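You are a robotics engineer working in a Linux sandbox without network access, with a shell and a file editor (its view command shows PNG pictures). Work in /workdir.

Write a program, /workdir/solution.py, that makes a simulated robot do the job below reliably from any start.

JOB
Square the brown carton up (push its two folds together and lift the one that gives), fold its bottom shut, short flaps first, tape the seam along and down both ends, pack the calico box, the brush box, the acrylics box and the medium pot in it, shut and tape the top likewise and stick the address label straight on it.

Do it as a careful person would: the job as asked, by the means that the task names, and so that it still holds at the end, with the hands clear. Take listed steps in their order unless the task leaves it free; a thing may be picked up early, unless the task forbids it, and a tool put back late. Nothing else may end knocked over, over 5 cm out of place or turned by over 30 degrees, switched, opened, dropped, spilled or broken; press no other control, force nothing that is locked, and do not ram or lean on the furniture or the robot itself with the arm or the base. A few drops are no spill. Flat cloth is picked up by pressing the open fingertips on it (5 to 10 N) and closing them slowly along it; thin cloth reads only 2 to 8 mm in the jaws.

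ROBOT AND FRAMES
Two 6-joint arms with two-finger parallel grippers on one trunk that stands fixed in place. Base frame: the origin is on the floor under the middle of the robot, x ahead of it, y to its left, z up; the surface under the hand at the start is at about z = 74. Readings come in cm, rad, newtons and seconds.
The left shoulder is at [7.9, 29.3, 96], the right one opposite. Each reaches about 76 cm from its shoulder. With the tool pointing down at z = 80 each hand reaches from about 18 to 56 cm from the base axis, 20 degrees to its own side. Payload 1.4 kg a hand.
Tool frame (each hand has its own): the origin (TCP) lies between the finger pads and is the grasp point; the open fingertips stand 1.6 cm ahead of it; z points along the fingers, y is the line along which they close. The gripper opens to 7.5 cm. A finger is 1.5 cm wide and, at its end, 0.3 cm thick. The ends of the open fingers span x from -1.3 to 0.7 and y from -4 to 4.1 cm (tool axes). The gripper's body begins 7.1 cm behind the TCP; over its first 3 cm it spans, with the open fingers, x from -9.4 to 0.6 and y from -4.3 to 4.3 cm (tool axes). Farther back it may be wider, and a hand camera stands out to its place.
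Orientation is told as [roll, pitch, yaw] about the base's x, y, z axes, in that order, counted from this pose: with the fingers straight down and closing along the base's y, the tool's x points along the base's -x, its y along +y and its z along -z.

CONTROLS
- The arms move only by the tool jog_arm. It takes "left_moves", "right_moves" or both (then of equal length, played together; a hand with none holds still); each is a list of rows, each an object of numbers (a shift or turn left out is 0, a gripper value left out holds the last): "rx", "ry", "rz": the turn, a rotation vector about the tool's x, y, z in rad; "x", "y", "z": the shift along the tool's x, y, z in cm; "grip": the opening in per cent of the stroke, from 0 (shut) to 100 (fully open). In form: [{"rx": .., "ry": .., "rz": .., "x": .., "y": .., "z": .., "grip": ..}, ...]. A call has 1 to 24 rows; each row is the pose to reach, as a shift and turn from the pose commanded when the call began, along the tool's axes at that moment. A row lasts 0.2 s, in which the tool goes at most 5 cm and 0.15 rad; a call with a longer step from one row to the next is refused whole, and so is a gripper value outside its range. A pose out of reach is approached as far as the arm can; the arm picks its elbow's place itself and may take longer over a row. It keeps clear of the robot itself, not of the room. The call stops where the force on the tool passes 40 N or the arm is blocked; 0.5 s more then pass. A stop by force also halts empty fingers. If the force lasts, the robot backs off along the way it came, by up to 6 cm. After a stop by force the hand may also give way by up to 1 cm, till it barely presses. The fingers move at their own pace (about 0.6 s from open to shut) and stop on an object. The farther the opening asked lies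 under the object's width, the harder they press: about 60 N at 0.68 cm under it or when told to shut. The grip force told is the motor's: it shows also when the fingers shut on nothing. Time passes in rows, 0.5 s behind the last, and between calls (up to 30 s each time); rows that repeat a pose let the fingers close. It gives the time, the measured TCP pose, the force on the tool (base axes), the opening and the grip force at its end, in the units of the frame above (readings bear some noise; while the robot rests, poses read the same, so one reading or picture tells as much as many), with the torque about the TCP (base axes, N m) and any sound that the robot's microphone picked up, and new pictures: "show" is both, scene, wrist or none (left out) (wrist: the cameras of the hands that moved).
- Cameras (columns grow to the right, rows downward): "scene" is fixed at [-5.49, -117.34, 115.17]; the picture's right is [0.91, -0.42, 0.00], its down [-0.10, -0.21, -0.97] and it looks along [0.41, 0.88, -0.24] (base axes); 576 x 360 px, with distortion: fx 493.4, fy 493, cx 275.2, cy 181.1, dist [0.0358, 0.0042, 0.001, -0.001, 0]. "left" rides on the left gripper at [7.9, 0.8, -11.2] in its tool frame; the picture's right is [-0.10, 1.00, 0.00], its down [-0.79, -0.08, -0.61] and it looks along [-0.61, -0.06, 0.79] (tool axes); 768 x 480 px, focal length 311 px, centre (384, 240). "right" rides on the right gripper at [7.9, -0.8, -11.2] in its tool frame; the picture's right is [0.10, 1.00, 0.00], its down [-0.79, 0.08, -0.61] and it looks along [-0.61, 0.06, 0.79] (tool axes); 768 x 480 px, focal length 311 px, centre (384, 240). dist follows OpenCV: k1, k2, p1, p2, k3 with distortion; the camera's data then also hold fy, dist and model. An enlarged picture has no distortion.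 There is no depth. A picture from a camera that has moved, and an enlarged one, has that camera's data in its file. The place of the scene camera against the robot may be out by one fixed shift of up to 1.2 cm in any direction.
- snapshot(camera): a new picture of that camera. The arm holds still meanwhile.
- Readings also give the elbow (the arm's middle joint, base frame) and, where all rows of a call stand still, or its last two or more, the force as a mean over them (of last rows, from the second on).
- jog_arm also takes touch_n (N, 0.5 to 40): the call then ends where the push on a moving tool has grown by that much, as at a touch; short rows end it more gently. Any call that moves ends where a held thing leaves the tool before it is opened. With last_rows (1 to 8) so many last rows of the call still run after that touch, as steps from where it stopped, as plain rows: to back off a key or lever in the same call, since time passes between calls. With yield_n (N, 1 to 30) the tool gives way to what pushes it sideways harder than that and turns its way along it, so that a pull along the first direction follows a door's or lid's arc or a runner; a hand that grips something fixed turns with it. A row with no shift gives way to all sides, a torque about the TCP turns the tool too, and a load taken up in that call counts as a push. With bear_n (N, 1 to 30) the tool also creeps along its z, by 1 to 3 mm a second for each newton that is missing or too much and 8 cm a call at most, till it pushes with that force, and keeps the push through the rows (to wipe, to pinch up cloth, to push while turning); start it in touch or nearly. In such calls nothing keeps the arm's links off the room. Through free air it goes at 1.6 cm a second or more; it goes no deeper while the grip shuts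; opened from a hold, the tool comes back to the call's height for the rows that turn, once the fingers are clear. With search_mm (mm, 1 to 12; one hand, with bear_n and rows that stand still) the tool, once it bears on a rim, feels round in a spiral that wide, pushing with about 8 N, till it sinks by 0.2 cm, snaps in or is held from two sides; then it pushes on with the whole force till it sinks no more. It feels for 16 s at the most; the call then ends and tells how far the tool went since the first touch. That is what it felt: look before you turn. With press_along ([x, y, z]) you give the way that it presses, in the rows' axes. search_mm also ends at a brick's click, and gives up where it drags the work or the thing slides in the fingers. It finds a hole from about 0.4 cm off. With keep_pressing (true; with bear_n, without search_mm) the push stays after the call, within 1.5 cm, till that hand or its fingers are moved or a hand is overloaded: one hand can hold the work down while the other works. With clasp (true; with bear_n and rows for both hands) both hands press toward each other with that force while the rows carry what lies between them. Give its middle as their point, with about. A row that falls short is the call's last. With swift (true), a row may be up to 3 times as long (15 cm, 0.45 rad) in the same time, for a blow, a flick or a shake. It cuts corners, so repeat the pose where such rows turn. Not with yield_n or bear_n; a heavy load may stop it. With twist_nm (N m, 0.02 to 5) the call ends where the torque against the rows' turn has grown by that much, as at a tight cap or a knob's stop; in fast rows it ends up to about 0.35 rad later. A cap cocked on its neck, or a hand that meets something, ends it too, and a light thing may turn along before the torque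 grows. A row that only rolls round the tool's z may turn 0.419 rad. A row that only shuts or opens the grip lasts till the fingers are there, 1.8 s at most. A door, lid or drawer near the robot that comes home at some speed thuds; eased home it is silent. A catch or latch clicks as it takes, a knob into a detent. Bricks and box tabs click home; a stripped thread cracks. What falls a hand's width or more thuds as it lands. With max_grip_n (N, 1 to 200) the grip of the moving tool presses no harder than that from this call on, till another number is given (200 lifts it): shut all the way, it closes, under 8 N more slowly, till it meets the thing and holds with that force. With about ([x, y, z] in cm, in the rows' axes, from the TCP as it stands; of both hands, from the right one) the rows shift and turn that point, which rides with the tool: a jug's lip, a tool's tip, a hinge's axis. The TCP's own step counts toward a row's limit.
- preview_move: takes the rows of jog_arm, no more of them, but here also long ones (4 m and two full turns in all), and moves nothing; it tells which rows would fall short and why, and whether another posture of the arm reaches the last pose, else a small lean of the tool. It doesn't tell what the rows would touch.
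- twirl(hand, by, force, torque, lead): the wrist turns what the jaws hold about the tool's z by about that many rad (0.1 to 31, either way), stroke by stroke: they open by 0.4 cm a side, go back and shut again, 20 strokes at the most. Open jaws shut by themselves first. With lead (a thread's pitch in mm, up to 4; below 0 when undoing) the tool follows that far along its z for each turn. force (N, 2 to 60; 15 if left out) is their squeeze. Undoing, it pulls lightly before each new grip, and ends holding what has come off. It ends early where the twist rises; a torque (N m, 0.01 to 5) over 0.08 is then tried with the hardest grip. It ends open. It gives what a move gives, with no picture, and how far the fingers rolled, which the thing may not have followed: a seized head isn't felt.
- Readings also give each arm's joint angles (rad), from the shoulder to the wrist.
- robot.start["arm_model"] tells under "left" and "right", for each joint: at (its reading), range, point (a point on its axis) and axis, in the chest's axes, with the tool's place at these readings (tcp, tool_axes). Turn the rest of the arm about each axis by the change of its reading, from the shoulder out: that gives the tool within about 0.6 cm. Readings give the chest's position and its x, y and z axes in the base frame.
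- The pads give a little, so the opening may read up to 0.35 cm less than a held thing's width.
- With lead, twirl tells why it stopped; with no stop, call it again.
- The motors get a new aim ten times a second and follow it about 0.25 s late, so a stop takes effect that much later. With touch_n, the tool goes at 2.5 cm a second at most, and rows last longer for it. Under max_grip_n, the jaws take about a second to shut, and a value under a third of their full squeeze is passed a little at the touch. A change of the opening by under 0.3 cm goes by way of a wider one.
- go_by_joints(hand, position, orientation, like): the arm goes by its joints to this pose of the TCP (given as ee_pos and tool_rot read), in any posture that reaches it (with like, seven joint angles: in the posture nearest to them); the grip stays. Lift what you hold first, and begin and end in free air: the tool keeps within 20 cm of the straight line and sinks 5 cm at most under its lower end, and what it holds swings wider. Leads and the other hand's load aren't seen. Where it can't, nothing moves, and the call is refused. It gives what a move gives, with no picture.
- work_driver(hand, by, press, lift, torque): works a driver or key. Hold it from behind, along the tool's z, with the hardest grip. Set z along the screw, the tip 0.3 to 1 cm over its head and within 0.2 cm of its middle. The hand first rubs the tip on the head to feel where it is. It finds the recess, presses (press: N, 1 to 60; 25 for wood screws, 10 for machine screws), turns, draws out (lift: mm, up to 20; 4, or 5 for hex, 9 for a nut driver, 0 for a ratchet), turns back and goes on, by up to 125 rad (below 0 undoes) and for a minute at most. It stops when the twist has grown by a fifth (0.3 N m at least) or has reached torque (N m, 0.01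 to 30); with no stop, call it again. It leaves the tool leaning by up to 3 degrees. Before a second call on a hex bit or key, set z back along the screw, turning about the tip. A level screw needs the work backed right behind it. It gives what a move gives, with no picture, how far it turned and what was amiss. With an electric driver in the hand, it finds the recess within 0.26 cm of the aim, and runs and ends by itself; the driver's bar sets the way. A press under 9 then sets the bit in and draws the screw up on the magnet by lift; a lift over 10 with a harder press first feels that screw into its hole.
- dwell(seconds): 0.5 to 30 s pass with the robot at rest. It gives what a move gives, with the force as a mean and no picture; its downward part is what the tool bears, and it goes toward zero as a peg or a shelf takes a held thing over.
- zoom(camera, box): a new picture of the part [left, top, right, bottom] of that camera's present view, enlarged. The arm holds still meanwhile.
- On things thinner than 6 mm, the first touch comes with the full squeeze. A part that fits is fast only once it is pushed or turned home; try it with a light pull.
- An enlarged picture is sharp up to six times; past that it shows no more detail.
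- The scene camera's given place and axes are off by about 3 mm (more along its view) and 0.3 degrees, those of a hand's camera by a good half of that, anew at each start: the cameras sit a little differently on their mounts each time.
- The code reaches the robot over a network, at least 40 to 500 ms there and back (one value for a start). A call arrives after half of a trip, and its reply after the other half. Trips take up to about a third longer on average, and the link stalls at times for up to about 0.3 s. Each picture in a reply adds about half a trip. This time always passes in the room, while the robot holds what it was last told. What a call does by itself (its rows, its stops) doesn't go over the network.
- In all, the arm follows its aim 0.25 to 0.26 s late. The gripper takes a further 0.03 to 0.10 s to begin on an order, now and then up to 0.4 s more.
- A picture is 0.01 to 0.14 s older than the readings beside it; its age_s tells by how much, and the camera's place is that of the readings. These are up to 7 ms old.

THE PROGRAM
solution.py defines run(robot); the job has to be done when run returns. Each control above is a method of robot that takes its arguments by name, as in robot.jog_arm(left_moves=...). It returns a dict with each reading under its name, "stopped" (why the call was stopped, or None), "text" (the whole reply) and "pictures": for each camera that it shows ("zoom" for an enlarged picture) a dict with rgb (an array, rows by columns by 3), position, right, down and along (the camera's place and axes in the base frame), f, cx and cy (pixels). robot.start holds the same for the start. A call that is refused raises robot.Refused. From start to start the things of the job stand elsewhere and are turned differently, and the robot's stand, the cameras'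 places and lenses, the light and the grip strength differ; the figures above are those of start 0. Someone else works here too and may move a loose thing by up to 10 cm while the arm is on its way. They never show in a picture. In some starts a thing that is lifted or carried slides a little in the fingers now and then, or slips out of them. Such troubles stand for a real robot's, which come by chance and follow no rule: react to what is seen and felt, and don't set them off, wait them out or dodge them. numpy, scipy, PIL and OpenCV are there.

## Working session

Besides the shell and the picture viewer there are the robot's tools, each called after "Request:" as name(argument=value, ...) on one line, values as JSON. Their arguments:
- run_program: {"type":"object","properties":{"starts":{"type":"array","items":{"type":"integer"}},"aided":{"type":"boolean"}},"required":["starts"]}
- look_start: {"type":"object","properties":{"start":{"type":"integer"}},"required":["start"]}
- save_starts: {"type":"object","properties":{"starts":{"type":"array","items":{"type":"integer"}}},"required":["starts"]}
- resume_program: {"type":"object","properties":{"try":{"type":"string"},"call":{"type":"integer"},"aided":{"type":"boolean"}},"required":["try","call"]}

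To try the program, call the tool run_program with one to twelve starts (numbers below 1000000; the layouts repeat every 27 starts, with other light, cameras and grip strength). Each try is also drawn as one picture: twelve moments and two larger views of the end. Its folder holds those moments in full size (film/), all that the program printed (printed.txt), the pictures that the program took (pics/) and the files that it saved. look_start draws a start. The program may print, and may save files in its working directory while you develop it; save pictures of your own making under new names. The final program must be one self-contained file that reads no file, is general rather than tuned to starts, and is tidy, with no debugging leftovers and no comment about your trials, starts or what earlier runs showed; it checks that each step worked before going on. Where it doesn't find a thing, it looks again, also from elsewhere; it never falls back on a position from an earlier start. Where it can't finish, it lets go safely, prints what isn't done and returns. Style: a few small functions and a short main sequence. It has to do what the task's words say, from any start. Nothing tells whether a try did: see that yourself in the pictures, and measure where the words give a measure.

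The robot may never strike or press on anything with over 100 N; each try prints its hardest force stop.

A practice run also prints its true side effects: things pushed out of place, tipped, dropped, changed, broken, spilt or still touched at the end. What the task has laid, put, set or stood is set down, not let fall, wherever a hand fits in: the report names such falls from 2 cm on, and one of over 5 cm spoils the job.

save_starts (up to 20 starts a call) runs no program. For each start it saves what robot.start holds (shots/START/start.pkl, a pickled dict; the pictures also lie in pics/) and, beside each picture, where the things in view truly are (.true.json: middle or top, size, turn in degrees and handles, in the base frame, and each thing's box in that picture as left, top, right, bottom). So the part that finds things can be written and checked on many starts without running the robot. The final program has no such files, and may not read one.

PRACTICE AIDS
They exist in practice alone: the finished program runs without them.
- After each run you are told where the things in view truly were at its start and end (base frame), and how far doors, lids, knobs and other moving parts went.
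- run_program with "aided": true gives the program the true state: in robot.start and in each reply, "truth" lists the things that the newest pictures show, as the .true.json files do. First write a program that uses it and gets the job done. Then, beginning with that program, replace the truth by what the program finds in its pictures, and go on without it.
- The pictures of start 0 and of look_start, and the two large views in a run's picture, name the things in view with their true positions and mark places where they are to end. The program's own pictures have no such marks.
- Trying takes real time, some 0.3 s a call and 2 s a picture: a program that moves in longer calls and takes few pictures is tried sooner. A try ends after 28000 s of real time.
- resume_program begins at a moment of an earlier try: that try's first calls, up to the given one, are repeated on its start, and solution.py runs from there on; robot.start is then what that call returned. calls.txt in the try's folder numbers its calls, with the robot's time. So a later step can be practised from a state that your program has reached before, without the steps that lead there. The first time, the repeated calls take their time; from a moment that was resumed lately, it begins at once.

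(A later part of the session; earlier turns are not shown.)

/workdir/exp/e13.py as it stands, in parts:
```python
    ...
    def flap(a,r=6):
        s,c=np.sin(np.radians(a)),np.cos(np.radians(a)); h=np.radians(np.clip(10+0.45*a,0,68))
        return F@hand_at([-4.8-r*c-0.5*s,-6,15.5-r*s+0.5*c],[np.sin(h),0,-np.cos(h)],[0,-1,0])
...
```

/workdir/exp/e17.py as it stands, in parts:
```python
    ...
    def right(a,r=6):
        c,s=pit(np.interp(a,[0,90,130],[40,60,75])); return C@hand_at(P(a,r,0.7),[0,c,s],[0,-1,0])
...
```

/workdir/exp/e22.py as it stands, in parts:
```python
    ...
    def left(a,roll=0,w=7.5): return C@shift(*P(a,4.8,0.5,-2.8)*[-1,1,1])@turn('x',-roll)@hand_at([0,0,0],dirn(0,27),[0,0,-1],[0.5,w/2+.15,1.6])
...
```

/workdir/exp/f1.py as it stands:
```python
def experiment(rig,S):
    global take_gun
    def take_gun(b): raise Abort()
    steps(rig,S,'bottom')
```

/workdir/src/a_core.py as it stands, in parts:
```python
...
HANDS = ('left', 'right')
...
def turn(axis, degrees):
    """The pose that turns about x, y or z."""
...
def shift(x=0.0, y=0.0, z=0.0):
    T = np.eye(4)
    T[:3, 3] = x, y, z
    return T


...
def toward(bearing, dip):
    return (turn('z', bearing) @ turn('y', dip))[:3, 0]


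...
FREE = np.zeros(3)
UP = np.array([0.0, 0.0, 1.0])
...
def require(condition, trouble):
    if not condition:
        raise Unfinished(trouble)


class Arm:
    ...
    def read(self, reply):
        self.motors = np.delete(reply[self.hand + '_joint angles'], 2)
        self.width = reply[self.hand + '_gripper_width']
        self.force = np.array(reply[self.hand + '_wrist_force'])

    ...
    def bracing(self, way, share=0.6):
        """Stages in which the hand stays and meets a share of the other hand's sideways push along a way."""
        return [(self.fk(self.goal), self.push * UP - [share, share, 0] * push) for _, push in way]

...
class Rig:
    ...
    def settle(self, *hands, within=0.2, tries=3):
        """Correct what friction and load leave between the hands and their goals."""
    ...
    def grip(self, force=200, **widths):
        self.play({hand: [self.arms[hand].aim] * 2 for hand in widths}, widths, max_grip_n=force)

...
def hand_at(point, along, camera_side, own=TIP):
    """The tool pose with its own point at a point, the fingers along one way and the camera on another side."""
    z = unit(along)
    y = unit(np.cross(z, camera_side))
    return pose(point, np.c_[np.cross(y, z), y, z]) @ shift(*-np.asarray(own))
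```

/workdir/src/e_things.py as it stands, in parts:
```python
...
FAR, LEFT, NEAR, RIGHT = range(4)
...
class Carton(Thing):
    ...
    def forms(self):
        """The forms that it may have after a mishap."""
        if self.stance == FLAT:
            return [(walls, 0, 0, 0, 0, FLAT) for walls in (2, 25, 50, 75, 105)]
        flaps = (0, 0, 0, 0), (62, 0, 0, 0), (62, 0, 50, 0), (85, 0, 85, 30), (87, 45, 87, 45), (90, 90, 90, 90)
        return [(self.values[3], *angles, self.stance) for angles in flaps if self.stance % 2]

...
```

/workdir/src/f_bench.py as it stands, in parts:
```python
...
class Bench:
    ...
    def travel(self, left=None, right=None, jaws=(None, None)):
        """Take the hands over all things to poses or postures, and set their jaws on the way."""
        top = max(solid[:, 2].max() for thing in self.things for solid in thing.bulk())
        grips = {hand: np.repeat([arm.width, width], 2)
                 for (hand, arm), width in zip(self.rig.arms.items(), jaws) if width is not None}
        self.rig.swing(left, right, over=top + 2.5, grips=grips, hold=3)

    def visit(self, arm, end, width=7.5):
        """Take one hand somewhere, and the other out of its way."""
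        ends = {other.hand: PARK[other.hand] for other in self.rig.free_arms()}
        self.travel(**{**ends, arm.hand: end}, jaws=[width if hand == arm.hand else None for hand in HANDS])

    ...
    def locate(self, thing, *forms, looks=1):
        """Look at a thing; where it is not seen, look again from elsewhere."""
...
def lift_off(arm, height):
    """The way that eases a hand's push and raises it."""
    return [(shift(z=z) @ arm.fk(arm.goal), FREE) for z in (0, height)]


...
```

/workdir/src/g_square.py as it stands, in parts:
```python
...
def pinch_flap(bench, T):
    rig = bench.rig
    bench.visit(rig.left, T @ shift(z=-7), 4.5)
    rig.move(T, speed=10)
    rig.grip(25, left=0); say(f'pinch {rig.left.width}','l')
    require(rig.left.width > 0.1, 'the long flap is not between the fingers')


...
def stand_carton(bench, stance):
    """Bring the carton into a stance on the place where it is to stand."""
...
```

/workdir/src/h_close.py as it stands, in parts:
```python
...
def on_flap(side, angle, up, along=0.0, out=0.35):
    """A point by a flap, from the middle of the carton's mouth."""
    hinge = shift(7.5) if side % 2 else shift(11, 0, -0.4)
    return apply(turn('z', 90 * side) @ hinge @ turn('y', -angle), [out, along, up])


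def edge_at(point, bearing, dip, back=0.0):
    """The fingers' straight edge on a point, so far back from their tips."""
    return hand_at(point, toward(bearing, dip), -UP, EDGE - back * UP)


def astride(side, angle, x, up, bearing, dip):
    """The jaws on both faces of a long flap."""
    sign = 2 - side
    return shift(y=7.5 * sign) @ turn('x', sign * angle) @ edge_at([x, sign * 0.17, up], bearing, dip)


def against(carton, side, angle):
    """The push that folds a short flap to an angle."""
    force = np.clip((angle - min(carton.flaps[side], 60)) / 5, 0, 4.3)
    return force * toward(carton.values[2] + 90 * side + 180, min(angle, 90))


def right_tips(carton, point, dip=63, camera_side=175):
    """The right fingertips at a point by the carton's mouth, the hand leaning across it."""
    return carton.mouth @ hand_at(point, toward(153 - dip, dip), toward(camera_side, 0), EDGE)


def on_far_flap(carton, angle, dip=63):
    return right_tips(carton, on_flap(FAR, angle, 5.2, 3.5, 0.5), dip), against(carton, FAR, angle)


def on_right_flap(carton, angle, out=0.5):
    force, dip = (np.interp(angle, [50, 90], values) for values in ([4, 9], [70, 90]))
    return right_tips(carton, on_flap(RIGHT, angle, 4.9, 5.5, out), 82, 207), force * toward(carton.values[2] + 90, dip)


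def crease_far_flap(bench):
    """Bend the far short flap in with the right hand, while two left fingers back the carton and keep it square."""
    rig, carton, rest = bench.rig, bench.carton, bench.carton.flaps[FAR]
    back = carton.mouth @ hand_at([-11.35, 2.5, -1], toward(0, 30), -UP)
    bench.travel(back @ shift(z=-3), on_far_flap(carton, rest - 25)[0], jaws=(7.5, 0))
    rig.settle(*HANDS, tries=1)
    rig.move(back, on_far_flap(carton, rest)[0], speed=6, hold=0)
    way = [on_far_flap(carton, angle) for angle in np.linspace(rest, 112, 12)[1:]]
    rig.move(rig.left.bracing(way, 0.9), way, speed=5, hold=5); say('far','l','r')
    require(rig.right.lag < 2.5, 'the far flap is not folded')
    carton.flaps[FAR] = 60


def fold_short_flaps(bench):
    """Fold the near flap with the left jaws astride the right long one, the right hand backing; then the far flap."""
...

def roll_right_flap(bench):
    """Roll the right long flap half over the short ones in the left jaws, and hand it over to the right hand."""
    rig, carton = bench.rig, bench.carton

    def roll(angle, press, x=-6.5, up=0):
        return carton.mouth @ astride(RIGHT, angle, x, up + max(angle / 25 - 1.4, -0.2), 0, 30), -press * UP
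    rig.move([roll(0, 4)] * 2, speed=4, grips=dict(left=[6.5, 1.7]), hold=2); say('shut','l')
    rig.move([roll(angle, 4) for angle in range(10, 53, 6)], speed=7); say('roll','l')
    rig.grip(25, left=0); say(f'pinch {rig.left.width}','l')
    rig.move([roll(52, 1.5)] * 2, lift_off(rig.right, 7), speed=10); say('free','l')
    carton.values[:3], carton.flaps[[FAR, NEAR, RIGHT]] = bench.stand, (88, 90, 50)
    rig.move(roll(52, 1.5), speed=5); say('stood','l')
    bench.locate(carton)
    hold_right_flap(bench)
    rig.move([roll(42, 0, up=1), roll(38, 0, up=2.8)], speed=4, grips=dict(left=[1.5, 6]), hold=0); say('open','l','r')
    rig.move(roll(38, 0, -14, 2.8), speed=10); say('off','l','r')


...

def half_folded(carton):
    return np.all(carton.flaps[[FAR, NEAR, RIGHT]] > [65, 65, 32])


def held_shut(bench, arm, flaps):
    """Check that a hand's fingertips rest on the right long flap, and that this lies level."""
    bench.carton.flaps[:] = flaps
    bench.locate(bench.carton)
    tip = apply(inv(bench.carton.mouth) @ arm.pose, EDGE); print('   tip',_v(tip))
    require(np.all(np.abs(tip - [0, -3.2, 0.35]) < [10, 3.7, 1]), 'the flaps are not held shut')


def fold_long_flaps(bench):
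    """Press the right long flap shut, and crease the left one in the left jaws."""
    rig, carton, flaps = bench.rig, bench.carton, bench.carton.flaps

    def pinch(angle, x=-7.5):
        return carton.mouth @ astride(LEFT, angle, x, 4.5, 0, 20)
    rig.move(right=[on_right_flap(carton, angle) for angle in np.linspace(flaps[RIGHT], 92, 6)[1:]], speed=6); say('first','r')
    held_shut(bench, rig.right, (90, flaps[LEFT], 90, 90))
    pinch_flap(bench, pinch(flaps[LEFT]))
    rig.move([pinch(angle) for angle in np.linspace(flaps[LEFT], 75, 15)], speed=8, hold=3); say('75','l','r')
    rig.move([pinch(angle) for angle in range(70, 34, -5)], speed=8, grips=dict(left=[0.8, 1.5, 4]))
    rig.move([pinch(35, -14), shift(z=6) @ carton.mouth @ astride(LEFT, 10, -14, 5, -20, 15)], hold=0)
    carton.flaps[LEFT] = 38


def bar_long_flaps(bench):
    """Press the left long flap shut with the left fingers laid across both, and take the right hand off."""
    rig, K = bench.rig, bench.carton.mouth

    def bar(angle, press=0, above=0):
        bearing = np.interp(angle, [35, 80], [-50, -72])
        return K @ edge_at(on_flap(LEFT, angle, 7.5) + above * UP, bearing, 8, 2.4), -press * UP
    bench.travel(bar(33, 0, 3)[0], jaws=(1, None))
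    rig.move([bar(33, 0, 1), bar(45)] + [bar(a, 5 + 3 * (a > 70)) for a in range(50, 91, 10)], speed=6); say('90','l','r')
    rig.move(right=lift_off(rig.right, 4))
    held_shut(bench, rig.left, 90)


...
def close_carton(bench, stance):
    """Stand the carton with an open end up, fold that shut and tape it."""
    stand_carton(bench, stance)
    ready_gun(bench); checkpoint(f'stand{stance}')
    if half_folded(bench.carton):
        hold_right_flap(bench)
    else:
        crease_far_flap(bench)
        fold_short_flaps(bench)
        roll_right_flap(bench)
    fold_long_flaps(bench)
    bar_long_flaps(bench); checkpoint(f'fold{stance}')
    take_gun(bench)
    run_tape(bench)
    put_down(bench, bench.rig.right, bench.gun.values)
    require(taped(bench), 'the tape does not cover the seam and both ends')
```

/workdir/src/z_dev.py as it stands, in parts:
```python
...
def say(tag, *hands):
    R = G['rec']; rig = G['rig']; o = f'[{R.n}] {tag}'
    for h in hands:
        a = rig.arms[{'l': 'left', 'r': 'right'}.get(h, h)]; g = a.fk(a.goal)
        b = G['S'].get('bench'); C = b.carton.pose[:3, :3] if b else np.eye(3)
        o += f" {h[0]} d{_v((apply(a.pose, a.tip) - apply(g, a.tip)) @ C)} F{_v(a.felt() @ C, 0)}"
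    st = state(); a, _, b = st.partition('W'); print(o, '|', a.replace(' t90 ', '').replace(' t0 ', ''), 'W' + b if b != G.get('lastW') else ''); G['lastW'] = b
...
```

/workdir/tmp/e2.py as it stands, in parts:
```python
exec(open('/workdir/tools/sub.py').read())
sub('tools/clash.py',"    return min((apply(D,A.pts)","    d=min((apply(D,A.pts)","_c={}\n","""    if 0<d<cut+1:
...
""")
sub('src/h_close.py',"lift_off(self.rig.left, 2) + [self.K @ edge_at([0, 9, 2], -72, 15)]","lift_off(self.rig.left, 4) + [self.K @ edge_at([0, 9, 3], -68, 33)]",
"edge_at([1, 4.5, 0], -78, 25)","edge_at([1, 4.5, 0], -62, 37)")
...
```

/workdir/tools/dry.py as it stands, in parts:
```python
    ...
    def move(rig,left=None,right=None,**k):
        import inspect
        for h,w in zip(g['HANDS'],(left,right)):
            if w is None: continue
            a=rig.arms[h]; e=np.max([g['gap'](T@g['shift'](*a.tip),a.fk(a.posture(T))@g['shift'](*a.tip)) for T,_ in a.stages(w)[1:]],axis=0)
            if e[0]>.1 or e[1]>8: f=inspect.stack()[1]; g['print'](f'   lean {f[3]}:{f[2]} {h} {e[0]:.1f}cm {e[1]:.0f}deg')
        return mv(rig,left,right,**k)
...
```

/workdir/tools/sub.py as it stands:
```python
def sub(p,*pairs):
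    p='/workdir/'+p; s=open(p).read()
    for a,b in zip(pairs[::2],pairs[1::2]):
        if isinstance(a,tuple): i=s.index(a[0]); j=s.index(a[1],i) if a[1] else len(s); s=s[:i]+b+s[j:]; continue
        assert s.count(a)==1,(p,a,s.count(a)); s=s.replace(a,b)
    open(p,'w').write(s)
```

```bash
cd /workdir && ./lg stand1
```

```text
## runs/090_start10
== stand1 at call 112, 327 s
[116] far l d-.6,.5,-.7 F-1,-0,2 r d5.3,.6,1.4 F-5,-0,-5 | C-.5,-.4 y-0 W91 F 18 0 1 0
Mishap: the far flap is not folded.
   at [116] close_carton>crease_far_flap
[124] fc  s0.85 44.7,-14.7,-44.9,90.9 20,1,2,3 err -.1,-.4,-.2,-.1 91 F 18 0 1 0
[131] far l d.2,.5,.0 F-1,-0,1 r d.6,-.3,-.1 F-0,0,-3 | C.2,.3 y0 W90 F 112 0 1 0
[132] back r d.3,-.5,-.1 F-0,0,0 | C.2,.8 y3 W87 F 60 0 1 0
[134] near l d.0,.3,.1 F3,-0,-6 r d.3,-.3,-.1 F-0,-0,1 | C.3,1.2 y1 W87 F 60 0 95 -0
[135] both l d0,.3,0 F2,-0,-6 r d.2,-.6,-1.0 F-0,-0,-0 | C.3,1.0 y-1 W88 F 97 0 97 -0
[136] shut l d-.1,.3,-.5 F-2,0,-2 | C.3,1.0 y-1 W88 F 97 0 104 -0
[137] roll l d.3,.8,.1 F-1,-1,-3 | C.3,1.5 y-4 W92 F 97 0 94 40
[138] pinch 0.32 l d.3,.9,-.1 F0,-1,-4 | C.3,1.3 y-3 W91 F 97 0 90 50
[139] free l d.3,.7,.0 F-1,-0,-2 | C.3,1.3 y-3 W91 F 88 0 90 50
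[140] stood l d.3,.1,.5 F-1,1,-1 | C.4,.4 y-3 t92  W91 F 88 0 89 49
[142] fc  s0.75 46.1,-14.9,-45.4,91.7 88,-0,93,56 err -.2,.1,-.4,.6 91 F 88 0 89 49
[144] held l d.3,.0,.1 F-3,1,-0 r d.2,-.5,0 F-0,2,-5 | C.2,.3 y1 W91 F 88 0 90 51
[145] open l d.2,0,-.1 F-1,1,0 r d.5,.4,-1.3 F-0,0,0 | C-.3,4.5 y2 W90 F 83 0 88 26
[146] off l d.1,.4,-.3 F0,-0,0 r d.4,.4,-1.4 F-0,0,0 | C-6.9,3.9 y-5 W90 F 83 0 88 25
[147] first r d-.3,-1.0,-2.8 F-0,-0,0 | C-6.9,3.9 y-5 
[149] fc  s0.82 37.0,-8.6,-77.8,89.2 80,-2,82,89 err .0,-.7,-.2,-.5 90 F 80 0 82 18
   tip 14.5,7.3,-2.4
Mishap: the flaps are not held shut.
   at [149] close_carton>fold_long_flaps>held_shut
[158] fc  s0.72 36.9,-8.2,-78.4,87.4 81,-1,78,22 err -.1,-.3,-.8,-2.3 90 F 80 0 82 18
[161] pinch 0.28 l d.3,-.2,-.2 F-2,-0,1 | C-.2,.0 y2 W90 F 80 -1 82 18
[165] dragged l d.1,.0,0 F-0,-0,0 | C-.6,.2 y0 W90 F 80 0 82 18
[169] fc  s0.86 45.6,-14.5,-41.9,89.9 81,1,82,20 err .2,-.1,-.1,.2 90 F 80 0 82 18
[175] far l d0,.3,-.3 F-1,0,1 r d.4,-.2,-.3 F-0,-0,-2 | C.2,-.2 y-1 W91 F 116 0 79 19
[176] back r d.9,-.3,-.2 F-1,0,-0 | C.4,.3 y0 W91 F 84 0 79 19
[178] near l d.0,.6,-.7 F0,-0,-4 r d.3,.2,-.2 F-1,-1,2 | C.0,.4 y0 W91 F 84 0 106 20
[179] both l d0,.7,-.8 F0,-0,-4 r d-.4,-.3,-.9 F0,-0,-2 | C-.1,.6 y1 W89 F 97 0 106 20
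[181] shut l d.2,.6,-.5 F-0,-0,-4 | C.1,.5 y2 W88 F 99 0 103 11
[182] roll l d-.4,-.7,.2 F-1,2,-3 | C-.1,.6 y1 W87 F 100 0 96 43
[183] pinch 0.28 l d-.4,-.5,-.1 F1,1,-4 | C-.1,.6 y1 W88 F 100 0 91 52
[184] free l d-.3,-.3,.1 F1,0,-2 | C-.1,.7 y1 W88 F 85 0 91 52
[185] stood l d-.3,0,.0 F2,-0,-2 | C-.2,1.0 y2 
[187] fc  s0.78 45.9,-14.3,-40.2,87.9 87,2,94,55 err -.3,0,.1,.4 88 F 85 0 91 52
[189] held l d-.2,-.1,0 F0,0,-2 r d0,-.4,-.2 F-0,2,-4 | C.2,.2 y-0 
[190] open l d.2,.4,.1 F0,-0,-1 r d.2,.1,-1.1 F-0,1,-0 | C.1,3.2 y4 W87 F 80 0 88 29
[191] off l d.0,.2,-.4 F-3,1,2 r d.1,.4,-1.4 F-0,0,1 | C-.8,3.5 y6 W87 F 80 0 88 28
[192] first r d.0,-.6,-.7 F-0,1,-7 | C-.8,4.4 y8 
[194] fc  s0.88 48.0,-11.2,-31.5,88.1 81,-0,89,96 err -.1,-.8,.4,.7 87 F 79 0 88 28
   tip 4.8,-7.8,-.4
Mishap: the flaps are not held shut.
   at [194] close_carton>fold_long_flaps>held_shut
EXC Abort() experiment:1932 > steps:1927 > persevere:1727 > note_mishap:1857
end 195 calls 575 s real 276 cpu 26
```

```bash
cd /workdir && cat > tmp/e.py <<'EOF'
exec(open('tools/sub.py').read())
sub('src/h_close.py',("def against(carton","def right_tips"),'''def against(carton, side, angle):
    """The push that folds a flap to an angle; on a long flap it also pins the carton down in the end."""
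    force = np.clip((angle - min(carton.flaps[side], 60)) / 5, 0, 4.3) + side % 2 * np.interp(angle, [60, 90], [0, 4.5])
    return force * toward(carton.values[2] + 90 * side + 180, min(angle, 90))


''',("def on_far_flap","def crease_far_flap"),'''def on_far_flap(carton, angle, dip=63):
    lever = np.interp(angle, [0, 30, 60, 90], [5.8, 6.4, 6.3, 5.3])   # a short one lets the soft wrist slide off
    return right_tips(carton, on_flap(FAR, angle, lever, 3.5, 0.5), dip), against(carton, FAR, angle)


def on_right_flap(carton, angle, out=0.5):
    return right_tips(carton, on_flap(RIGHT, angle, 4.9, 5.5, out), 82, 207), against(carton, RIGHT, angle)


def at_flap_end(carton, side, angle, x=-7.5):
    return carton.mouth @ astride(side, angle, x, 4.5, 0, 20)


''',("def roll_right_flap","def half_folded"),'''def crease_long_flap(bench, side, start):
    """Bend the long flap in the left jaws so far that it stays half shut, and let go of it."""
    rig, carton = bench.rig, bench.carton
    rig.move([at_flap_end(carton, side, angle) for angle in np.linspace(start, 77, 14)], speed=8, hold=3); say('77','l','r')
    rig.move([at_flap_end(carton, side, angle) for angle in range(70, 39, -5)], speed=8, hold=3, grips=dict(left=[0, 1, 4.5])); say('open','l')
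    rig.move((at_flap_end(carton, side, 40, -14), FREE), hold=0); say('off','l')
    carton.flaps[side] = 40


def roll_right_flap(bench):
    """Roll the right long flap over the short ones in the left jaws, take it higher up and crease it."""
    rig, carton = bench.rig, bench.carton

    def roll(angle, press=4):
        return carton.mouth @ astride(RIGHT, angle, -6.5, max(angle / 25 - 1.4, -0.2), 0, 30), -press * UP
    rig.move([roll(0)] * 2, speed=4, grips=dict(left=[6.5, 1.7]), hold=2); say('shut','l')
    rig.move([roll(angle) for angle in range(10, 59, 6)], speed=7); say('roll','l')
    rig.grip(25, left=0); say(f'pinch {rig.left.width}','l')
    rig.move([(carton.mouth @ astride(RIGHT, 28, -6.5, 1, 0, 30), FREE), at_flap_end(carton, RIGHT, 28)], speed=6,
             grips=dict(left=[0, 1.5, 1.5, 1.5])); say('regrip','l')
    rig.grip(25, left=0)
    crease_long_flap(bench, RIGHT, 28)
    rig.move(right=lift_off(rig.right, 7), speed=10); say('free')
    carton.flaps[[FAR, NEAR]] = 86


''',("def fold_long_flaps","def bar_long_flaps"),'''def fold_long_flaps(bench):
    """Hold the carton by its left long flap and press the right one shut; then crease the left one."""
    rig, carton, flaps = bench.rig, bench.carton, bench.carton.flaps
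    require(half_folded(carton), 'the right flap does not stay over the short ones')
    pinch_flap(bench, at_flap_end(carton, LEFT, flaps[LEFT]))
    rig.move((at_flap_end(carton, LEFT, flaps[LEFT]), -5 * UP), hold=0)
    bench.visit(rig.right, on_right_flap(carton, flaps[RIGHT], 2.2)[0], 0)
    rig.move(right=[on_right_flap(carton, angle) for angle in np.linspace(flaps[RIGHT], 92, 6)[1:]], speed=6); say('first','l','r')
    crease_long_flap(bench, LEFT, flaps[LEFT])
    held_shut(bench, rig.right, (90, 40, 90, 90))


''',("    if half_folded(bench.carton):","    fold_long_flaps(bench)\n    bar"),'''    if not half_folded(bench.carton):
        crease_far_flap(bench)
        fold_short_flaps(bench)
        roll_right_flap(bench)
        bench.locate(bench.carton, bench.carton.forms()[2:3])
        stand_carton(bench, stance)
''')
sub('src/h_close.py',"rig.move([at_flap_end(carton, side, angle) for angle in np.linspace(start, 77, 14)], speed=8","rig.move([(at_flap_end(carton, side, angle), FREE) for angle in np.linspace(start, 77, 14)], speed=8",
"rig.move((at_flap_end(carton, side, 40, -14), FREE), hold=0)","rig.move([at_flap_end(carton, side, 40, -14), shift(z=6) @ at_flap_end(carton, side, 10, -14)], hold=0)")
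EOF
python3 tmp/e.py; ./mk exp/f1.py 'runs/090_start10/ck_stand1.pkl' 2>&1 | cut -c1-200 | head -50
```

```text
09:37:45
## dry resume
   close_carton>fold_short_flaps 117 rC -0.6 body-carton10 @12/12
   close_carton>fold_short_flaps 119 rC -0.6 body-carton10 @2/12
   close_carton>roll_right_flap 122 lC 0.0 body-carton4 @18/18
   close_carton>bar_long_flaps>travel>swing 143 LR 2.1 tipB-body @11/11
   close_carton>bar_long_flaps 144 LR 2.2 tipA-body @2/15; lC -0.1 body-carton4 @12/15
EXC Abort() experiment:1934 > steps:1929 > persevere:1726 > <lambda>:1713 > close_carton:1579 > take_gun:1933
end 148 calls 102 s real 3 cpu 4
```

Request:
resume_program(try="090_start10", call=112, aided=true)

```text
start 10: the program ran to its end; ended at 575 s after 78 calls; force stops 0; side effects: kit carton front bottom is still touched; kit carton back bottom is still touched; picture: runs/091_start10/film.png
truly, at the start (base frame, cm): brown carton middle [49.7, -22.2, 74.2], turned -78.0 degrees; calico box middle [43.6, -5.1, 75.8], turned 3.0 degrees; brown carton inside top [45.6, -23.0, 81.8], turned -78.0 degrees; brush box middle [44.4, 0.4, 75.0], turned 13.0 degrees; acrylics box middle [33.1, 7.5, 75.7], turned 5.0 degrees; medium pot middle [53.3, 13.7, 75.9], turned 61.0 degrees; address label middle [60.4, 4.8, 81.5], turned -70.0 degrees; brown carton left bottom flap middle [41.0, -20.4, 74.8], turned to 0.0 degrees (shut 90.0, open 0.0); brown carton front bottom flap middle [41.3, -23.9, 74.2], turned to 0.0 degrees (shut 90.0, open 0.0); brown carton left wall middle [49.0, -18.7, 74.8], turned to 2.0 degrees (shut 90.0, open 0.0); brown carton back bottom flap middle [44.3, -38.6, 75.1], turned to 0.0 degrees (shut 90.0, open 0.0); brown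 carton right bottom flap middle [45.4, -42.0, 74.4], turned to -0.0 degrees (shut 90.0, open 0.0); brown carton left top flap middle [57.1, -17.1, 74.8], turned to 0.0 degrees (shut 90.0, open 0.0); brown carton back wall middle [52.7, -36.9, 75.1], turned to 178.0 degrees (shut 90.0, open 0.0); brown carton front top flap middle [58.2, -20.4, 74.2], turned to 0.0 degrees (shut 90.0, open 0.0); label feeder middle [64.0, 6.1, 77.7], turned -70.0 degrees
truly, at the end (base frame, cm): brown carton middle [43.4, -19.6, 86.4], turned -38.0 degrees; brown carton inside top [48.2, -13.5, 90.6], turned -38.0 degrees; acrylics box middle [33.1, 7.5, 75.7], turned 5.0 degrees; address label middle [60.4, 4.8, 81.5], turned -70.0 degrees; brown carton front bottom flap middle [45.8, -16.6, 91.2], turned to 90.3 degrees (shut 90.0, open 0.0); brown carton back bottom flap middle [50.1, -10.1, 91.3], turned to 88.1 degrees (shut 90.0, open 0.0); brown carton right bottom flap middle [53.6, -18.1, 90.8], turned to 90.0 degrees (shut 90.0, open 0.0); brown carton left bottom flap middle [42.2, -8.6, 90.8], turned to 90.0 degrees (shut 90.0, open 0.0); brown carton back wall middle [52.4, -7.1, 86.4], turned to 87.7 degrees (shut 90.0, open 0.0); brown carton right wall middle [56.7, -20.3, 86.4], turned to 92.3 degrees (shut 90.0, open 0.0); brown carton left wall middle [39.1, -6.4, 86.4], turned to 92.3 degrees (shut 90.0, open 0.0); brown carton front top flap middle [43.4, -19.5, 77.8], turned to 1.5 degrees (shut 90.0, open 0.0); brown carton back top flap middle [52.4, -7.1, 77.8], turned to 0.2 degrees (shut 90.0, open 0.0); brown carton right top flap middle [56.7, -20.3, 78.1], turned to -0.0 degrees (shut 90.0, open 0.0); brown carton left top flap middle [39.1, -6.4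, 78.1], turned to -0.1 degrees (shut 90.0, open 0.0); label feeder middle [64.0, 6.1, 77.7], turned -70.0 degrees
truly, parts that move: brown carton left bottom flap turns from 90 (shut) to 0 (open) degrees: 0 at the start, 0 to 102 on the way, 90 at the end; brown carton front bottom flap turns from 90 (shut) to 0 (open) degrees: 0 at the start, -0.1 to 90.3 on the way, 90.3 at the end; brown carton left wall turns from 90 (shut) to 0 (open) degrees: 2 at the start, 2 to 95.5 on the way, 92.3 at the end; brown carton back bottom flap turns from 90 (shut) to 0 (open) degrees: 0 at the start, -7 to 88.1 on the way, 88.1 at the end; brown carton right bottom flap turns from 90 (shut) to 0 (open) degrees: -0 at the start, -0 to 109.9 on the way, 90 at the end; brown carton left top flap turns from 90 (shut) to 0 (open) degrees: 0 at the start, -8.7 to 0 on the way, -0.1 at the end; brown carton back wall turns from 90 (shut) to 0 (open) degrees: 178 at the start, 84.5 to 178 on the way, 87.7 at the end; brown carton front top flap turns from 90 (shut) to 0 (open) degrees: 0 at the start, -0.1 to 7.9 on the way, 1.5 at the end
```

```bash
cd /workdir && sed -i 's|sed -n "/^##/p;/checkpoint ${1:-cal}/,/^end/p"|sed -n "/^##/{p;n};/${1:+checkpoint }${1:-.}/,/^end/p"|' lg && ./lg
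```

```text
09:43:01
## runs/091_start10
== stand1 at call 114, 331 s
[118] far l d-.1,.4,-.3 F-3,0,2 r d-.7,-.2,-.3 F1,-0,-2 | C.2,-.5 y-1 W89 F 110 0 1 0
[119] back r d.0,.4,.9 F0,-0,-1 | C.2,.0 y-0 W87 F 59 -0 1 0
[121] near l d.3,.9,.0 F-0,-0,-4 r d.4,.5,.8 F-0,-0,-1 | C.5,.5 y-2 W91 F 59 -0 97 0
[122] both l d.3,.9,0 F-0,-0,-3 r d-.8,.0,-.2 F1,0,-2 | C.5,.4 y-3 W90 F 88 -0 97 0
[123] shut l d.1,.8,-.1 F-2,0,-2 | C.5,.4 y-3 W90 F 89 -0 100 -0
[124] roll l d-.2,.1,.4 F-1,1,-3 | C.5,1.0 y-5 W91 F 89 -0 91 44
[125] pinch 0.32 l d-.3,.3,-.2 F1,-0,-4 | C.4,.8 y-5 W90 F 90 -0 90 56
[126] regrip l d-.8,0,-1.8 F1,1,2 | C-1.3,1.4 y-9 t91  W92 F 92 -0 81 14
[128] 77 l d-.3,-.2,3.1 F4,-1,-1 r d.3,2.4,1.2 F-0,-3,-3 | C-.1,1.4 y-7 t106  W92 F 92 -0 87 52
[129] open l d-.1,.3,.2 F-1,1,1 | C-.2,-.8 y-19 t96  W90 F 84 -0 84 26
[130] off l d.4,-.1,1.2 F-5,2,1 | C-.2,-.8 y-19 t96  
[131] free | C.8,-1.3 y-10 W90 F 83 -0 84 26
[133] fc  s0.94 45.2,-15.8,-54.4,89.7 85,-0,86,29 err -.2,.0,-.1,-.2 90 F 83 -0 84 26
[136] pinch 0.28 l d-.1,-.3,-.2 F-1,0,1 | C.3,0 y1 
[140] dragged l d.0,0,.1 F-2,0,1 | C-.1,.3 y0 W90 F 83 0 84 25
[144] fc  s0.93 46.1,-14.7,-41.6,89.9 84,1,86,27 err .3,.0,.2,.1 90 F 83 0 84 25
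Mishap: the right flap does not stay over the short ones.
   at [144] close_carton>fold_long_flaps
[152] fc  s0.83 45.8,-15.0,-41.7,89.8 86,1,87,28 err -.1,-.3,.1,.0 90 F 83 0 84 25
[159] far l d0,.0,0 F-2,1,2 r d.1,1.2,1.6 F1,-1,-4 | C.3,-.3 y-3 W91 F 90 0 85 44
[160] back r d.7,-.1,.1 F-1,0,-0 | C.4,1.2 y-0 W92 F 87 0 79 24
[162] near l d-.1,.7,-.3 F0,-0,-3 r d.4,.3,.1 F-0,-1,1 | C.1,1.3 y-1 W92 F 87 0 102 23
[163] both l d0,.6,-.3 F0,-0,-4 r d-.7,-.6,0 F0,-0,-1 | C.1,1.8 y2 W88 F 88 0 102 23
[164] shut l d.2,1.4,-.2 F-1,-1,-3 | C.1,1.4 y4 W87 F 88 0 100 11
[165] roll l d-.2,-.3,.4 F-0,1,-3 | C.1,1.4 y4 W87 F 88 0 92 47
[166] pinch 0.28 l d-.2,.1,.0 F1,-0,-4 | C.1,1.4 y4 W87 F 88 0 90 58
[167] regrip l d0,.5,-.1 F1,-0,0 | C.1,1.5 y3 W88 F 89 0 88 29
[169] 77 l d.3,.9,1.0 F-0,-1,1 r d.1,-.1,-.2 F-1,-1,-0 | C.3,1.7 y2 t93  W91 F 92 -7 88 70
[170] open l d-.1,.2,.3 F-0,0,0 | C.2,1.6 y-1 W91 F 89 -0 84 35
[171] off l d.3,-.3,1.1 F-5,2,2 | C.2,1.6 y-1 
[172] free | C.2,1.6 y-1 W91 F 87 -0 84 34
[174] fc  s0.90 46.9,-14.1,-42.6,91.1 90,1,87,38 err -.2,-.1,-.1,0 91 F 87 -0 84 34
[177] pinch 0.28 l d.1,0,-.3 F-2,0,1 | C.1,.1 y0 W91 F 87 2 83 34
[180] first l d.1,.7,-.2 F-3,-1,-4 r d-.2,.3,-.3 F0,-0,-7 | C.4,1.4 y4 W91 F 90 3 90 89
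[181] 77 l d-.2,1.1,.0 F-2,-2,0 r d-.3,.1,-.5 F0,-0,-6 | C.3,1.3 y4 W92 F 90 76 90 90
[182] open l d.1,-.2,-.1 F0,0,0 | C.3,1.3 y4 W92 F 90 38 90 90
[183] off l d.1,.2,.3 F0,-0,-1 | C.3,1.3 y4 
[185] fc  s0.85 48.2,-14.2,-38.5,92.3 91,37,91,92 err .2,-1.0,-.1,-.1 92 F 90 38 90 90
   tip 3.9,-3.5,0
[187] 90 l d.1,.3,.4 F0,-1,-8 r d-.2,.2,-.4 F-0,-0,-6 | C-.8,.6 y0 W92 F 90 88 90 90
[190] fc  s0.68 47.9,-13.5,-38.4,91.8 87,90,93,92 err .0,-.1,-.1,-.5 92 F 90 88 90 90
   tip 1.4,-2.4,.4
== fold1 at call 190, 574 s
EXC Abort() experiment:1934 > steps:1929 > persevere:1726 > <lambda>:1713 > close_carton:1579 > take_gun:1933
end 190 calls 574 s real 215 cpu 17
```

```bash
cd /workdir && cat > tmp/e.py <<'EOF'
exec(open('tools/sub.py').read())
sub('src/h_close.py',("def at_flap_end","def half_folded"),'''def at_flap_end(carton, side, angle, x=-7.7):
    return carton.mouth @ astride(side, angle, x, 4.8, 0, 14)


def crease_far_flap(bench):
    """Bend the far short flap in with the right hand, while two left fingers back the carton and keep it square."""
    rig, carton, rest = bench.rig, bench.carton, bench.carton.flaps[FAR]
    back = carton.mouth @ hand_at([-11.35, 2.5, -1], toward(0, 30), -UP)
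    bench.travel(back @ shift(z=-3), on_far_flap(carton, rest - 22)[0], jaws=(7.5, 0))
    rig.settle(*HANDS, tries=1)
    rig.move(back, on_far_flap(carton, rest)[0], speed=6, hold=0)
    way = [on_far_flap(carton, angle) for angle in np.linspace(rest, 112, 12)[1:]]
    rig.move(rig.left.bracing(way, 0.9), way, speed=5, hold=3); say('far','l','r')
    require(rig.right.lag < 2.5, 'the far flap is not folded')
    rig.move([(back @ shift(z=-3), FREE)] * 2, lift_off(rig.right, 6), hold=0)
    carton.flaps[FAR] = 60


def fold_short_flaps(bench):
    """Fold the near flap with the left jaws astride the right long one, the right hand backing; then the far flap."""
    rig, carton = bench.rig, bench.carton
    way = [(carton.mouth @ shift(*on_flap(NEAR, angle, 4.8, 4, 0.6)) @ turn('x', -carton.flaps[RIGHT] / 2)
            @ edge_at([0, -3.25, 0], angle / 10 - 4, 30), against(carton, NEAR, angle))
           for angle in (-25, *range(-5, 96, 10))]
    bench.travel(way[0][0], right_tips(carton, [13.3, -3, -1.5], 75, 190), jaws=(6.5, 0))
    rig.move(way[1], right_tips(carton, [11.5, -3, -1.5], 75, 190), speed=6); say('back','l','r')
    rig.move(way[2:], rig.right.bracing(way[2:], 0.9), speed=6); say('near','l','r')
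    require(rig.left.lag < 2.5, 'the near flap is not folded')
    bench.visit(rig.right, on_far_flap(carton, 45, 82)[0], 0)
    rig.move(right=[on_far_flap(carton, angle, 82) for angle in (60, 75, 95)], speed=8); say('both','l','r')


def crease_long_flap(bench, side, start):
    """Bend the long flap in the left jaws so far that it stays half shut, and let go of it."""
    rig, carton = bench.rig, bench.carton
    rig.move([(at_flap_end(carton, side, angle), -2.5 * UP) for angle in np.linspace(start, 77, 14)], speed=8, hold=3); say('77','l','r')
    rig.move([(at_flap_end(carton, side, angle), FREE) for angle in range(70, 39, -5)], speed=8)
    rig.grip(left=4.5); say('open','l')
    rig.move([at_flap_end(carton, side, 40, -14), shift(z=6) @ at_flap_end(carton, side, 10, -14)], hold=0); say('off','l')
    carton.flaps[side] = 40


def roll_right_flap(bench):
    """Roll the right long flap over the short ones in the left jaws, take it higher up and crease it."""
    rig, carton = bench.rig, bench.carton

    def roll(angle, up, press):
        return carton.mouth @ astride(RIGHT, angle, -6.5, up, 0, 28), -press * UP
    rig.move([roll(0, -0.2, 4)] * 2, speed=4, grips=dict(left=[6.5, 1.7]), hold=2); say('shut','l')
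    rig.move([roll(angle, max(angle / 25 - 1.4, -0.2), 4) for angle in range(8, 63, 6)], speed=7); say('roll','l')
    rig.grip(25, left=0); say(f'pinch {rig.left.width}','l')
    rig.move([roll(45, 1.1, 1), roll(27, 1.1, 0)], speed=8); say('unroll','l')
    rig.grip(left=4)
    rig.move(at_flap_end(carton, RIGHT, 26), speed=8); say('regrip','l')
    rig.grip(25, left=0)
    crease_long_flap(bench, RIGHT, 26)
    rig.move(right=lift_off(rig.right, 7), speed=10); say('free')
    carton.flaps[[FAR, NEAR]] = 86


''',"""    if not half_folded(bench.carton):
        crease_far_flap(bench)
""","""    if bench.carton.flaps[FAR] < 50:
        crease_far_flap(bench)
    if not half_folded(bench.carton):
""")
EOF
python3 tmp/e.py; ./mk exp/f1.py 'runs/090_start10/ck_stand1.pkl' 2>&1 | cut -c1-200 | head -50
```

```text
09:43:33
## dry resume
   close_carton>fold_short_flaps 119 rC -0.0 body-carton10 @2/2
   close_carton>fold_short_flaps 120 rC -0.0 body-carton10 @2/10
   close_carton>roll_right_flap 124 lC -0.1 body-carton4 @20/20
   close_carton>bar_long_flaps>travel>swing 149 LR 2.1 tipB-body @11/11
   close_carton>bar_long_flaps 150 LR 2.2 tipA-body @2/15; lC -0.1 body-carton4 @12/15
EXC Abort() experiment:1938 > steps:1933 > persevere:1730 > <lambda>:1717 > close_carton:1583 > take_gun:1937
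end 154 calls 108 s real 3 cpu 4
```

```bash
cd /workdir && ./go end
```

```text
09:43:44
```

Request:
run_program(starts=[1,10], aided=true)

```text
start 1: the program ran to its end; ended at 1280 s after 543 calls; force stops 1, the hardest at 40 N; side effects: none; picture: runs/092_start1/film.png
truly, at the start (base frame, cm): brown carton middle [52.3, -15.9, 74.2], turned -78.0 degrees; calico box middle [35.0, -1.7, 75.8], turned 29.0 degrees; brown carton inside top [48.1, -16.8, 81.8], turned -78.0 degrees; brush box middle [35.4, 5.4, 75.0], turned 13.0 degrees; acrylics box middle [26.8, 19.9, 75.7], turned -138.0 degrees; medium pot middle [38.7, 26.0, 75.9], turned -125.0 degrees; address label middle [45.8, 15.9, 81.5], turned -57.0 degrees; brown carton left bottom flap middle [43.5, -14.2, 74.8], turned to 0.0 degrees (shut 90.0, open 0.0); brown carton front bottom flap middle [43.8, -17.7, 74.2], turned to 0.0 degrees (shut 90.0, open 0.0); brown carton left wall middle [51.5, -12.5, 74.8], turned to 2.0 degrees (shut 90.0, open 0.0); brown carton back bottom flap middle [47.0, -32.4, 75.1], turned to 0.0 degrees (shut 90.0, open 0.0); label feeder middle [49.0, 17.9, 77.7], turned -57.0 degrees; brown carton left top flap middle [59.6, -10.8, 74.8], turned to 0.0 degrees (shut 90.0, open 0.0); brown carton right bottom flap middle [48.1, -35.7, 74.4], turned to -0.0 degrees (shut 90.0, open 0.0); brown carton front top flap middle [60.7, -14.1, 74.2], turned to 0.0 degrees (shut 90.0, open 0.0); brown carton back wall middle [55.4, -30.6, 75.1], turned to 178.0 degrees (shut 90.0, open 0.0)
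truly, at the end (base frame, cm): brown carton middle [50.1, -9.1, 79.0], turned -46.0 degrees; address label middle [47.5, -11.2, 84.0], turned -137.0 degrees; brown carton back top flap middle [41.4, -16.7, 83.8], turned to 89.9 degrees (shut 90.0, open 0.0); brown carton back wall middle [38.7, -19.4, 79.0], turned to 87.8 degrees (shut 90.0, open 0.0); brown brush pot middle [16.3, 55.9, 80.2], turned -45.0 degrees; brown carton right top flap middle [49.6, -19.4, 83.4], turned to 89.7 degrees (shut 90.0, open 0.0); brown carton front top flap middle [47.3, -11.7, 83.8], turned to 90.0 degrees (shut 90.0, open 0.0); brown carton right wall middle [52.2, -22.2, 79.0], turned to 92.2 degrees (shut 90.0, open 0.0); brown carton back bottom flap middle [41.4, -16.7, 74.2], turned to 90.0 degrees (shut 90.0, open 0.0); label feeder middle [49.0, 17.9, 77.7], turned -57.0 degrees; brown carton left wall middle [36.6, -6.2, 79.0], turned to 92.2 degrees (shut 90.0, open 0.0)
truly, parts that move: brown carton left bottom flap turns from 90 (shut) to 0 (open) degrees: 0 at the start, 0 to 106.1 on the way, 89.7 at the end; brown carton front bottom flap turns from 90 (shut) to 0 (open) degrees: 0 at the start, 0 to 90.3 on the way, 90 at the end; brown carton left wall turns from 90 (shut) to 0 (open) degrees: 2 at the start, 2 to 135 on the way, 92.2 at the end; brown carton back bottom flap turns from 90 (shut) to 0 (open) degrees: 0 at the start, -2.3 to 90.2 on the way, 90 at the end; brown carton left top flap turns from 90 (shut) to 0 (open) degrees: 0 at the start, -1.5 to 107.4 on the way, 89.7 at the end; brown carton right bottom flap turns from 90 (shut) to 0 (open) degrees: -0 at the start, -0 to 119.5 on the way, 89.7 at the end; brown carton front top flap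 turns from 90 (shut) to 0 (open) degrees: 0 at the start, -1.4 to 90 on the way, 90 at the end; brown carton back wall turns from 90 (shut) to 0 (open) degrees: 178 at the start, 45 to 178 on the way, 87.8 at the end

start 10: the program ran to its end; ended at 830 s after 316 calls; force stops 0; side effects: none; picture: runs/092_start10/film.png
truly, at the start (base frame, cm): brown carton middle [49.7, -22.2, 74.2], turned -78.0 degrees; calico box middle [43.6, -5.1, 75.8], turned 3.0 degrees; brown carton inside top [45.6, -23.0, 81.8], turned -78.0 degrees; brush box middle [44.4, 0.4, 75.0], turned 13.0 degrees; acrylics box middle [33.1, 7.5, 75.7], turned 5.0 degrees; medium pot middle [53.3, 13.7, 75.9], turned 61.0 degrees; address label middle [60.4, 4.8, 81.5], turned -70.0 degrees; brown carton left bottom flap middle [41.0, -20.4, 74.8], turned to 0.0 degrees (shut 90.0, open 0.0); brown carton front bottom flap middle [41.3, -23.9, 74.2], turned to 0.0 degrees (shut 90.0, open 0.0); brown carton left wall middle [49.0, -18.7, 74.8], turned to 2.0 degrees (shut 90.0, open 0.0); brown carton back bottom flap middle [44.3, -38.6, 75.1], turned to 0.0 degrees (shut 90.0, open 0.0); brown carton right bottom flap middle [45.4, -42.0, 74.4], turned to -0.0 degrees (shut 90.0, open 0.0); brown carton left top flap middle [57.1, -17.1, 74.8], turned to 0.0 degrees (shut 90.0, open 0.0); brown carton back wall middle [52.7, -36.9, 75.1], turned to 178.0 degrees (shut 90.0, open 0.0); brown carton front top flap middle [58.2, -20.4, 74.2], turned to 0.0 degrees (shut 90.0, open 0.0); label feeder middle [64.0, 6.1, 77.7], turned -70.0 degrees
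truly, at the end (base frame, cm): brown carton middle [44.0, -16.7, 89.5], turned -40.0 degrees; medium pot middle [53.3, 13.7, 75.9], turned 61.0 degrees; address label middle [60.4, 4.8, 81.5], turned -70.0 degrees; brown carton left wall middle [35.6, -9.6, 81.8], turned to 88.2 degrees (shut 90.0, open 0.0); brown carton right top flap middle [47.4, -30.3, 81.9], turned to 0.0 degrees (shut 90.0, open 0.0); brown carton left top flap middle [30.3, -15.9, 81.8], turned to 0.0 degrees (shut 90.0, open 0.0); brown carton right wall middle [52.7, -24.0, 81.9], turned to 88.2 degrees (shut 90.0, open 0.0); brown carton left bottom flap middle [41.4, -8.7, 82.0], turned to 89.8 degrees (shut 90.0, open 0.0); red tape gun middle [58.2, -48.2, 76.9], turned 43.0 degrees; brown carton front top flap middle [38.4, -23.3, 89.5], turned to 1.2 degrees (shut 90.0, open 0.0); brown carton front bottom flap middle [47.1, -13.0, 85.7], turned to 90.1 degrees (shut 90.0, open 0.0); brown carton back bottom flap middle [47.5, -13.3, 78.0], turned to 89.8 degrees (shut 90.0, open 0.0); brown carton back wall middle [44.3, -17.0, 74.2], turned to 91.8 degrees (shut 90.0, open 0.0); brown carton back top flap middle [38.8, -23.6, 74.2], turned to 1.0 degrees (shut 90.0, open 0.0); carton leaflet middle [85.1, -20.8, 87.3], turned -75.0 degrees; label feeder middle [64.0, 6.1, 77.7], turned -70.0 degrees
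truly, parts that move: brown carton left bottom flap turns from 90 (shut) to 0 (open) degrees: 0 at the start, 0 to 112 on the way, 89.8 at the end; brown carton front bottom flap turns from 90 (shut) to 0 (open) degrees: 0 at the start, 0 to 90.3 on the way, 90.1 at the end; brown carton left wall turns from 90 (shut) to 0 (open) degrees: 2 at the start, 2 to 135 on the way, 88.2 at the end; brown carton back bottom flap turns from 90 (shut) to 0 (open) degrees: 0 at the start, -0.5 to 89.9 on the way, 89.8 at the end; brown carton right bottom flap turns from 90 (shut) to 0 (open) degrees: -0 at the start, -0 to 115.7 on the way, 89.8 at the end; brown carton left top flap turns from 90 (shut) to 0 (open) degrees: 0 at the start, 0 to 0 on the way, 0 at the end; brown carton back wall turns from 90 (shut) to 0 (open) degrees: 178 at the start, 45 to 178 on the way, 91.8 at the end; brown carton front top flap turns from 90 (shut) to 0 (open) degrees: 0 at the start, -0.2 to 2.6 on the way, 1.2 at the end
```

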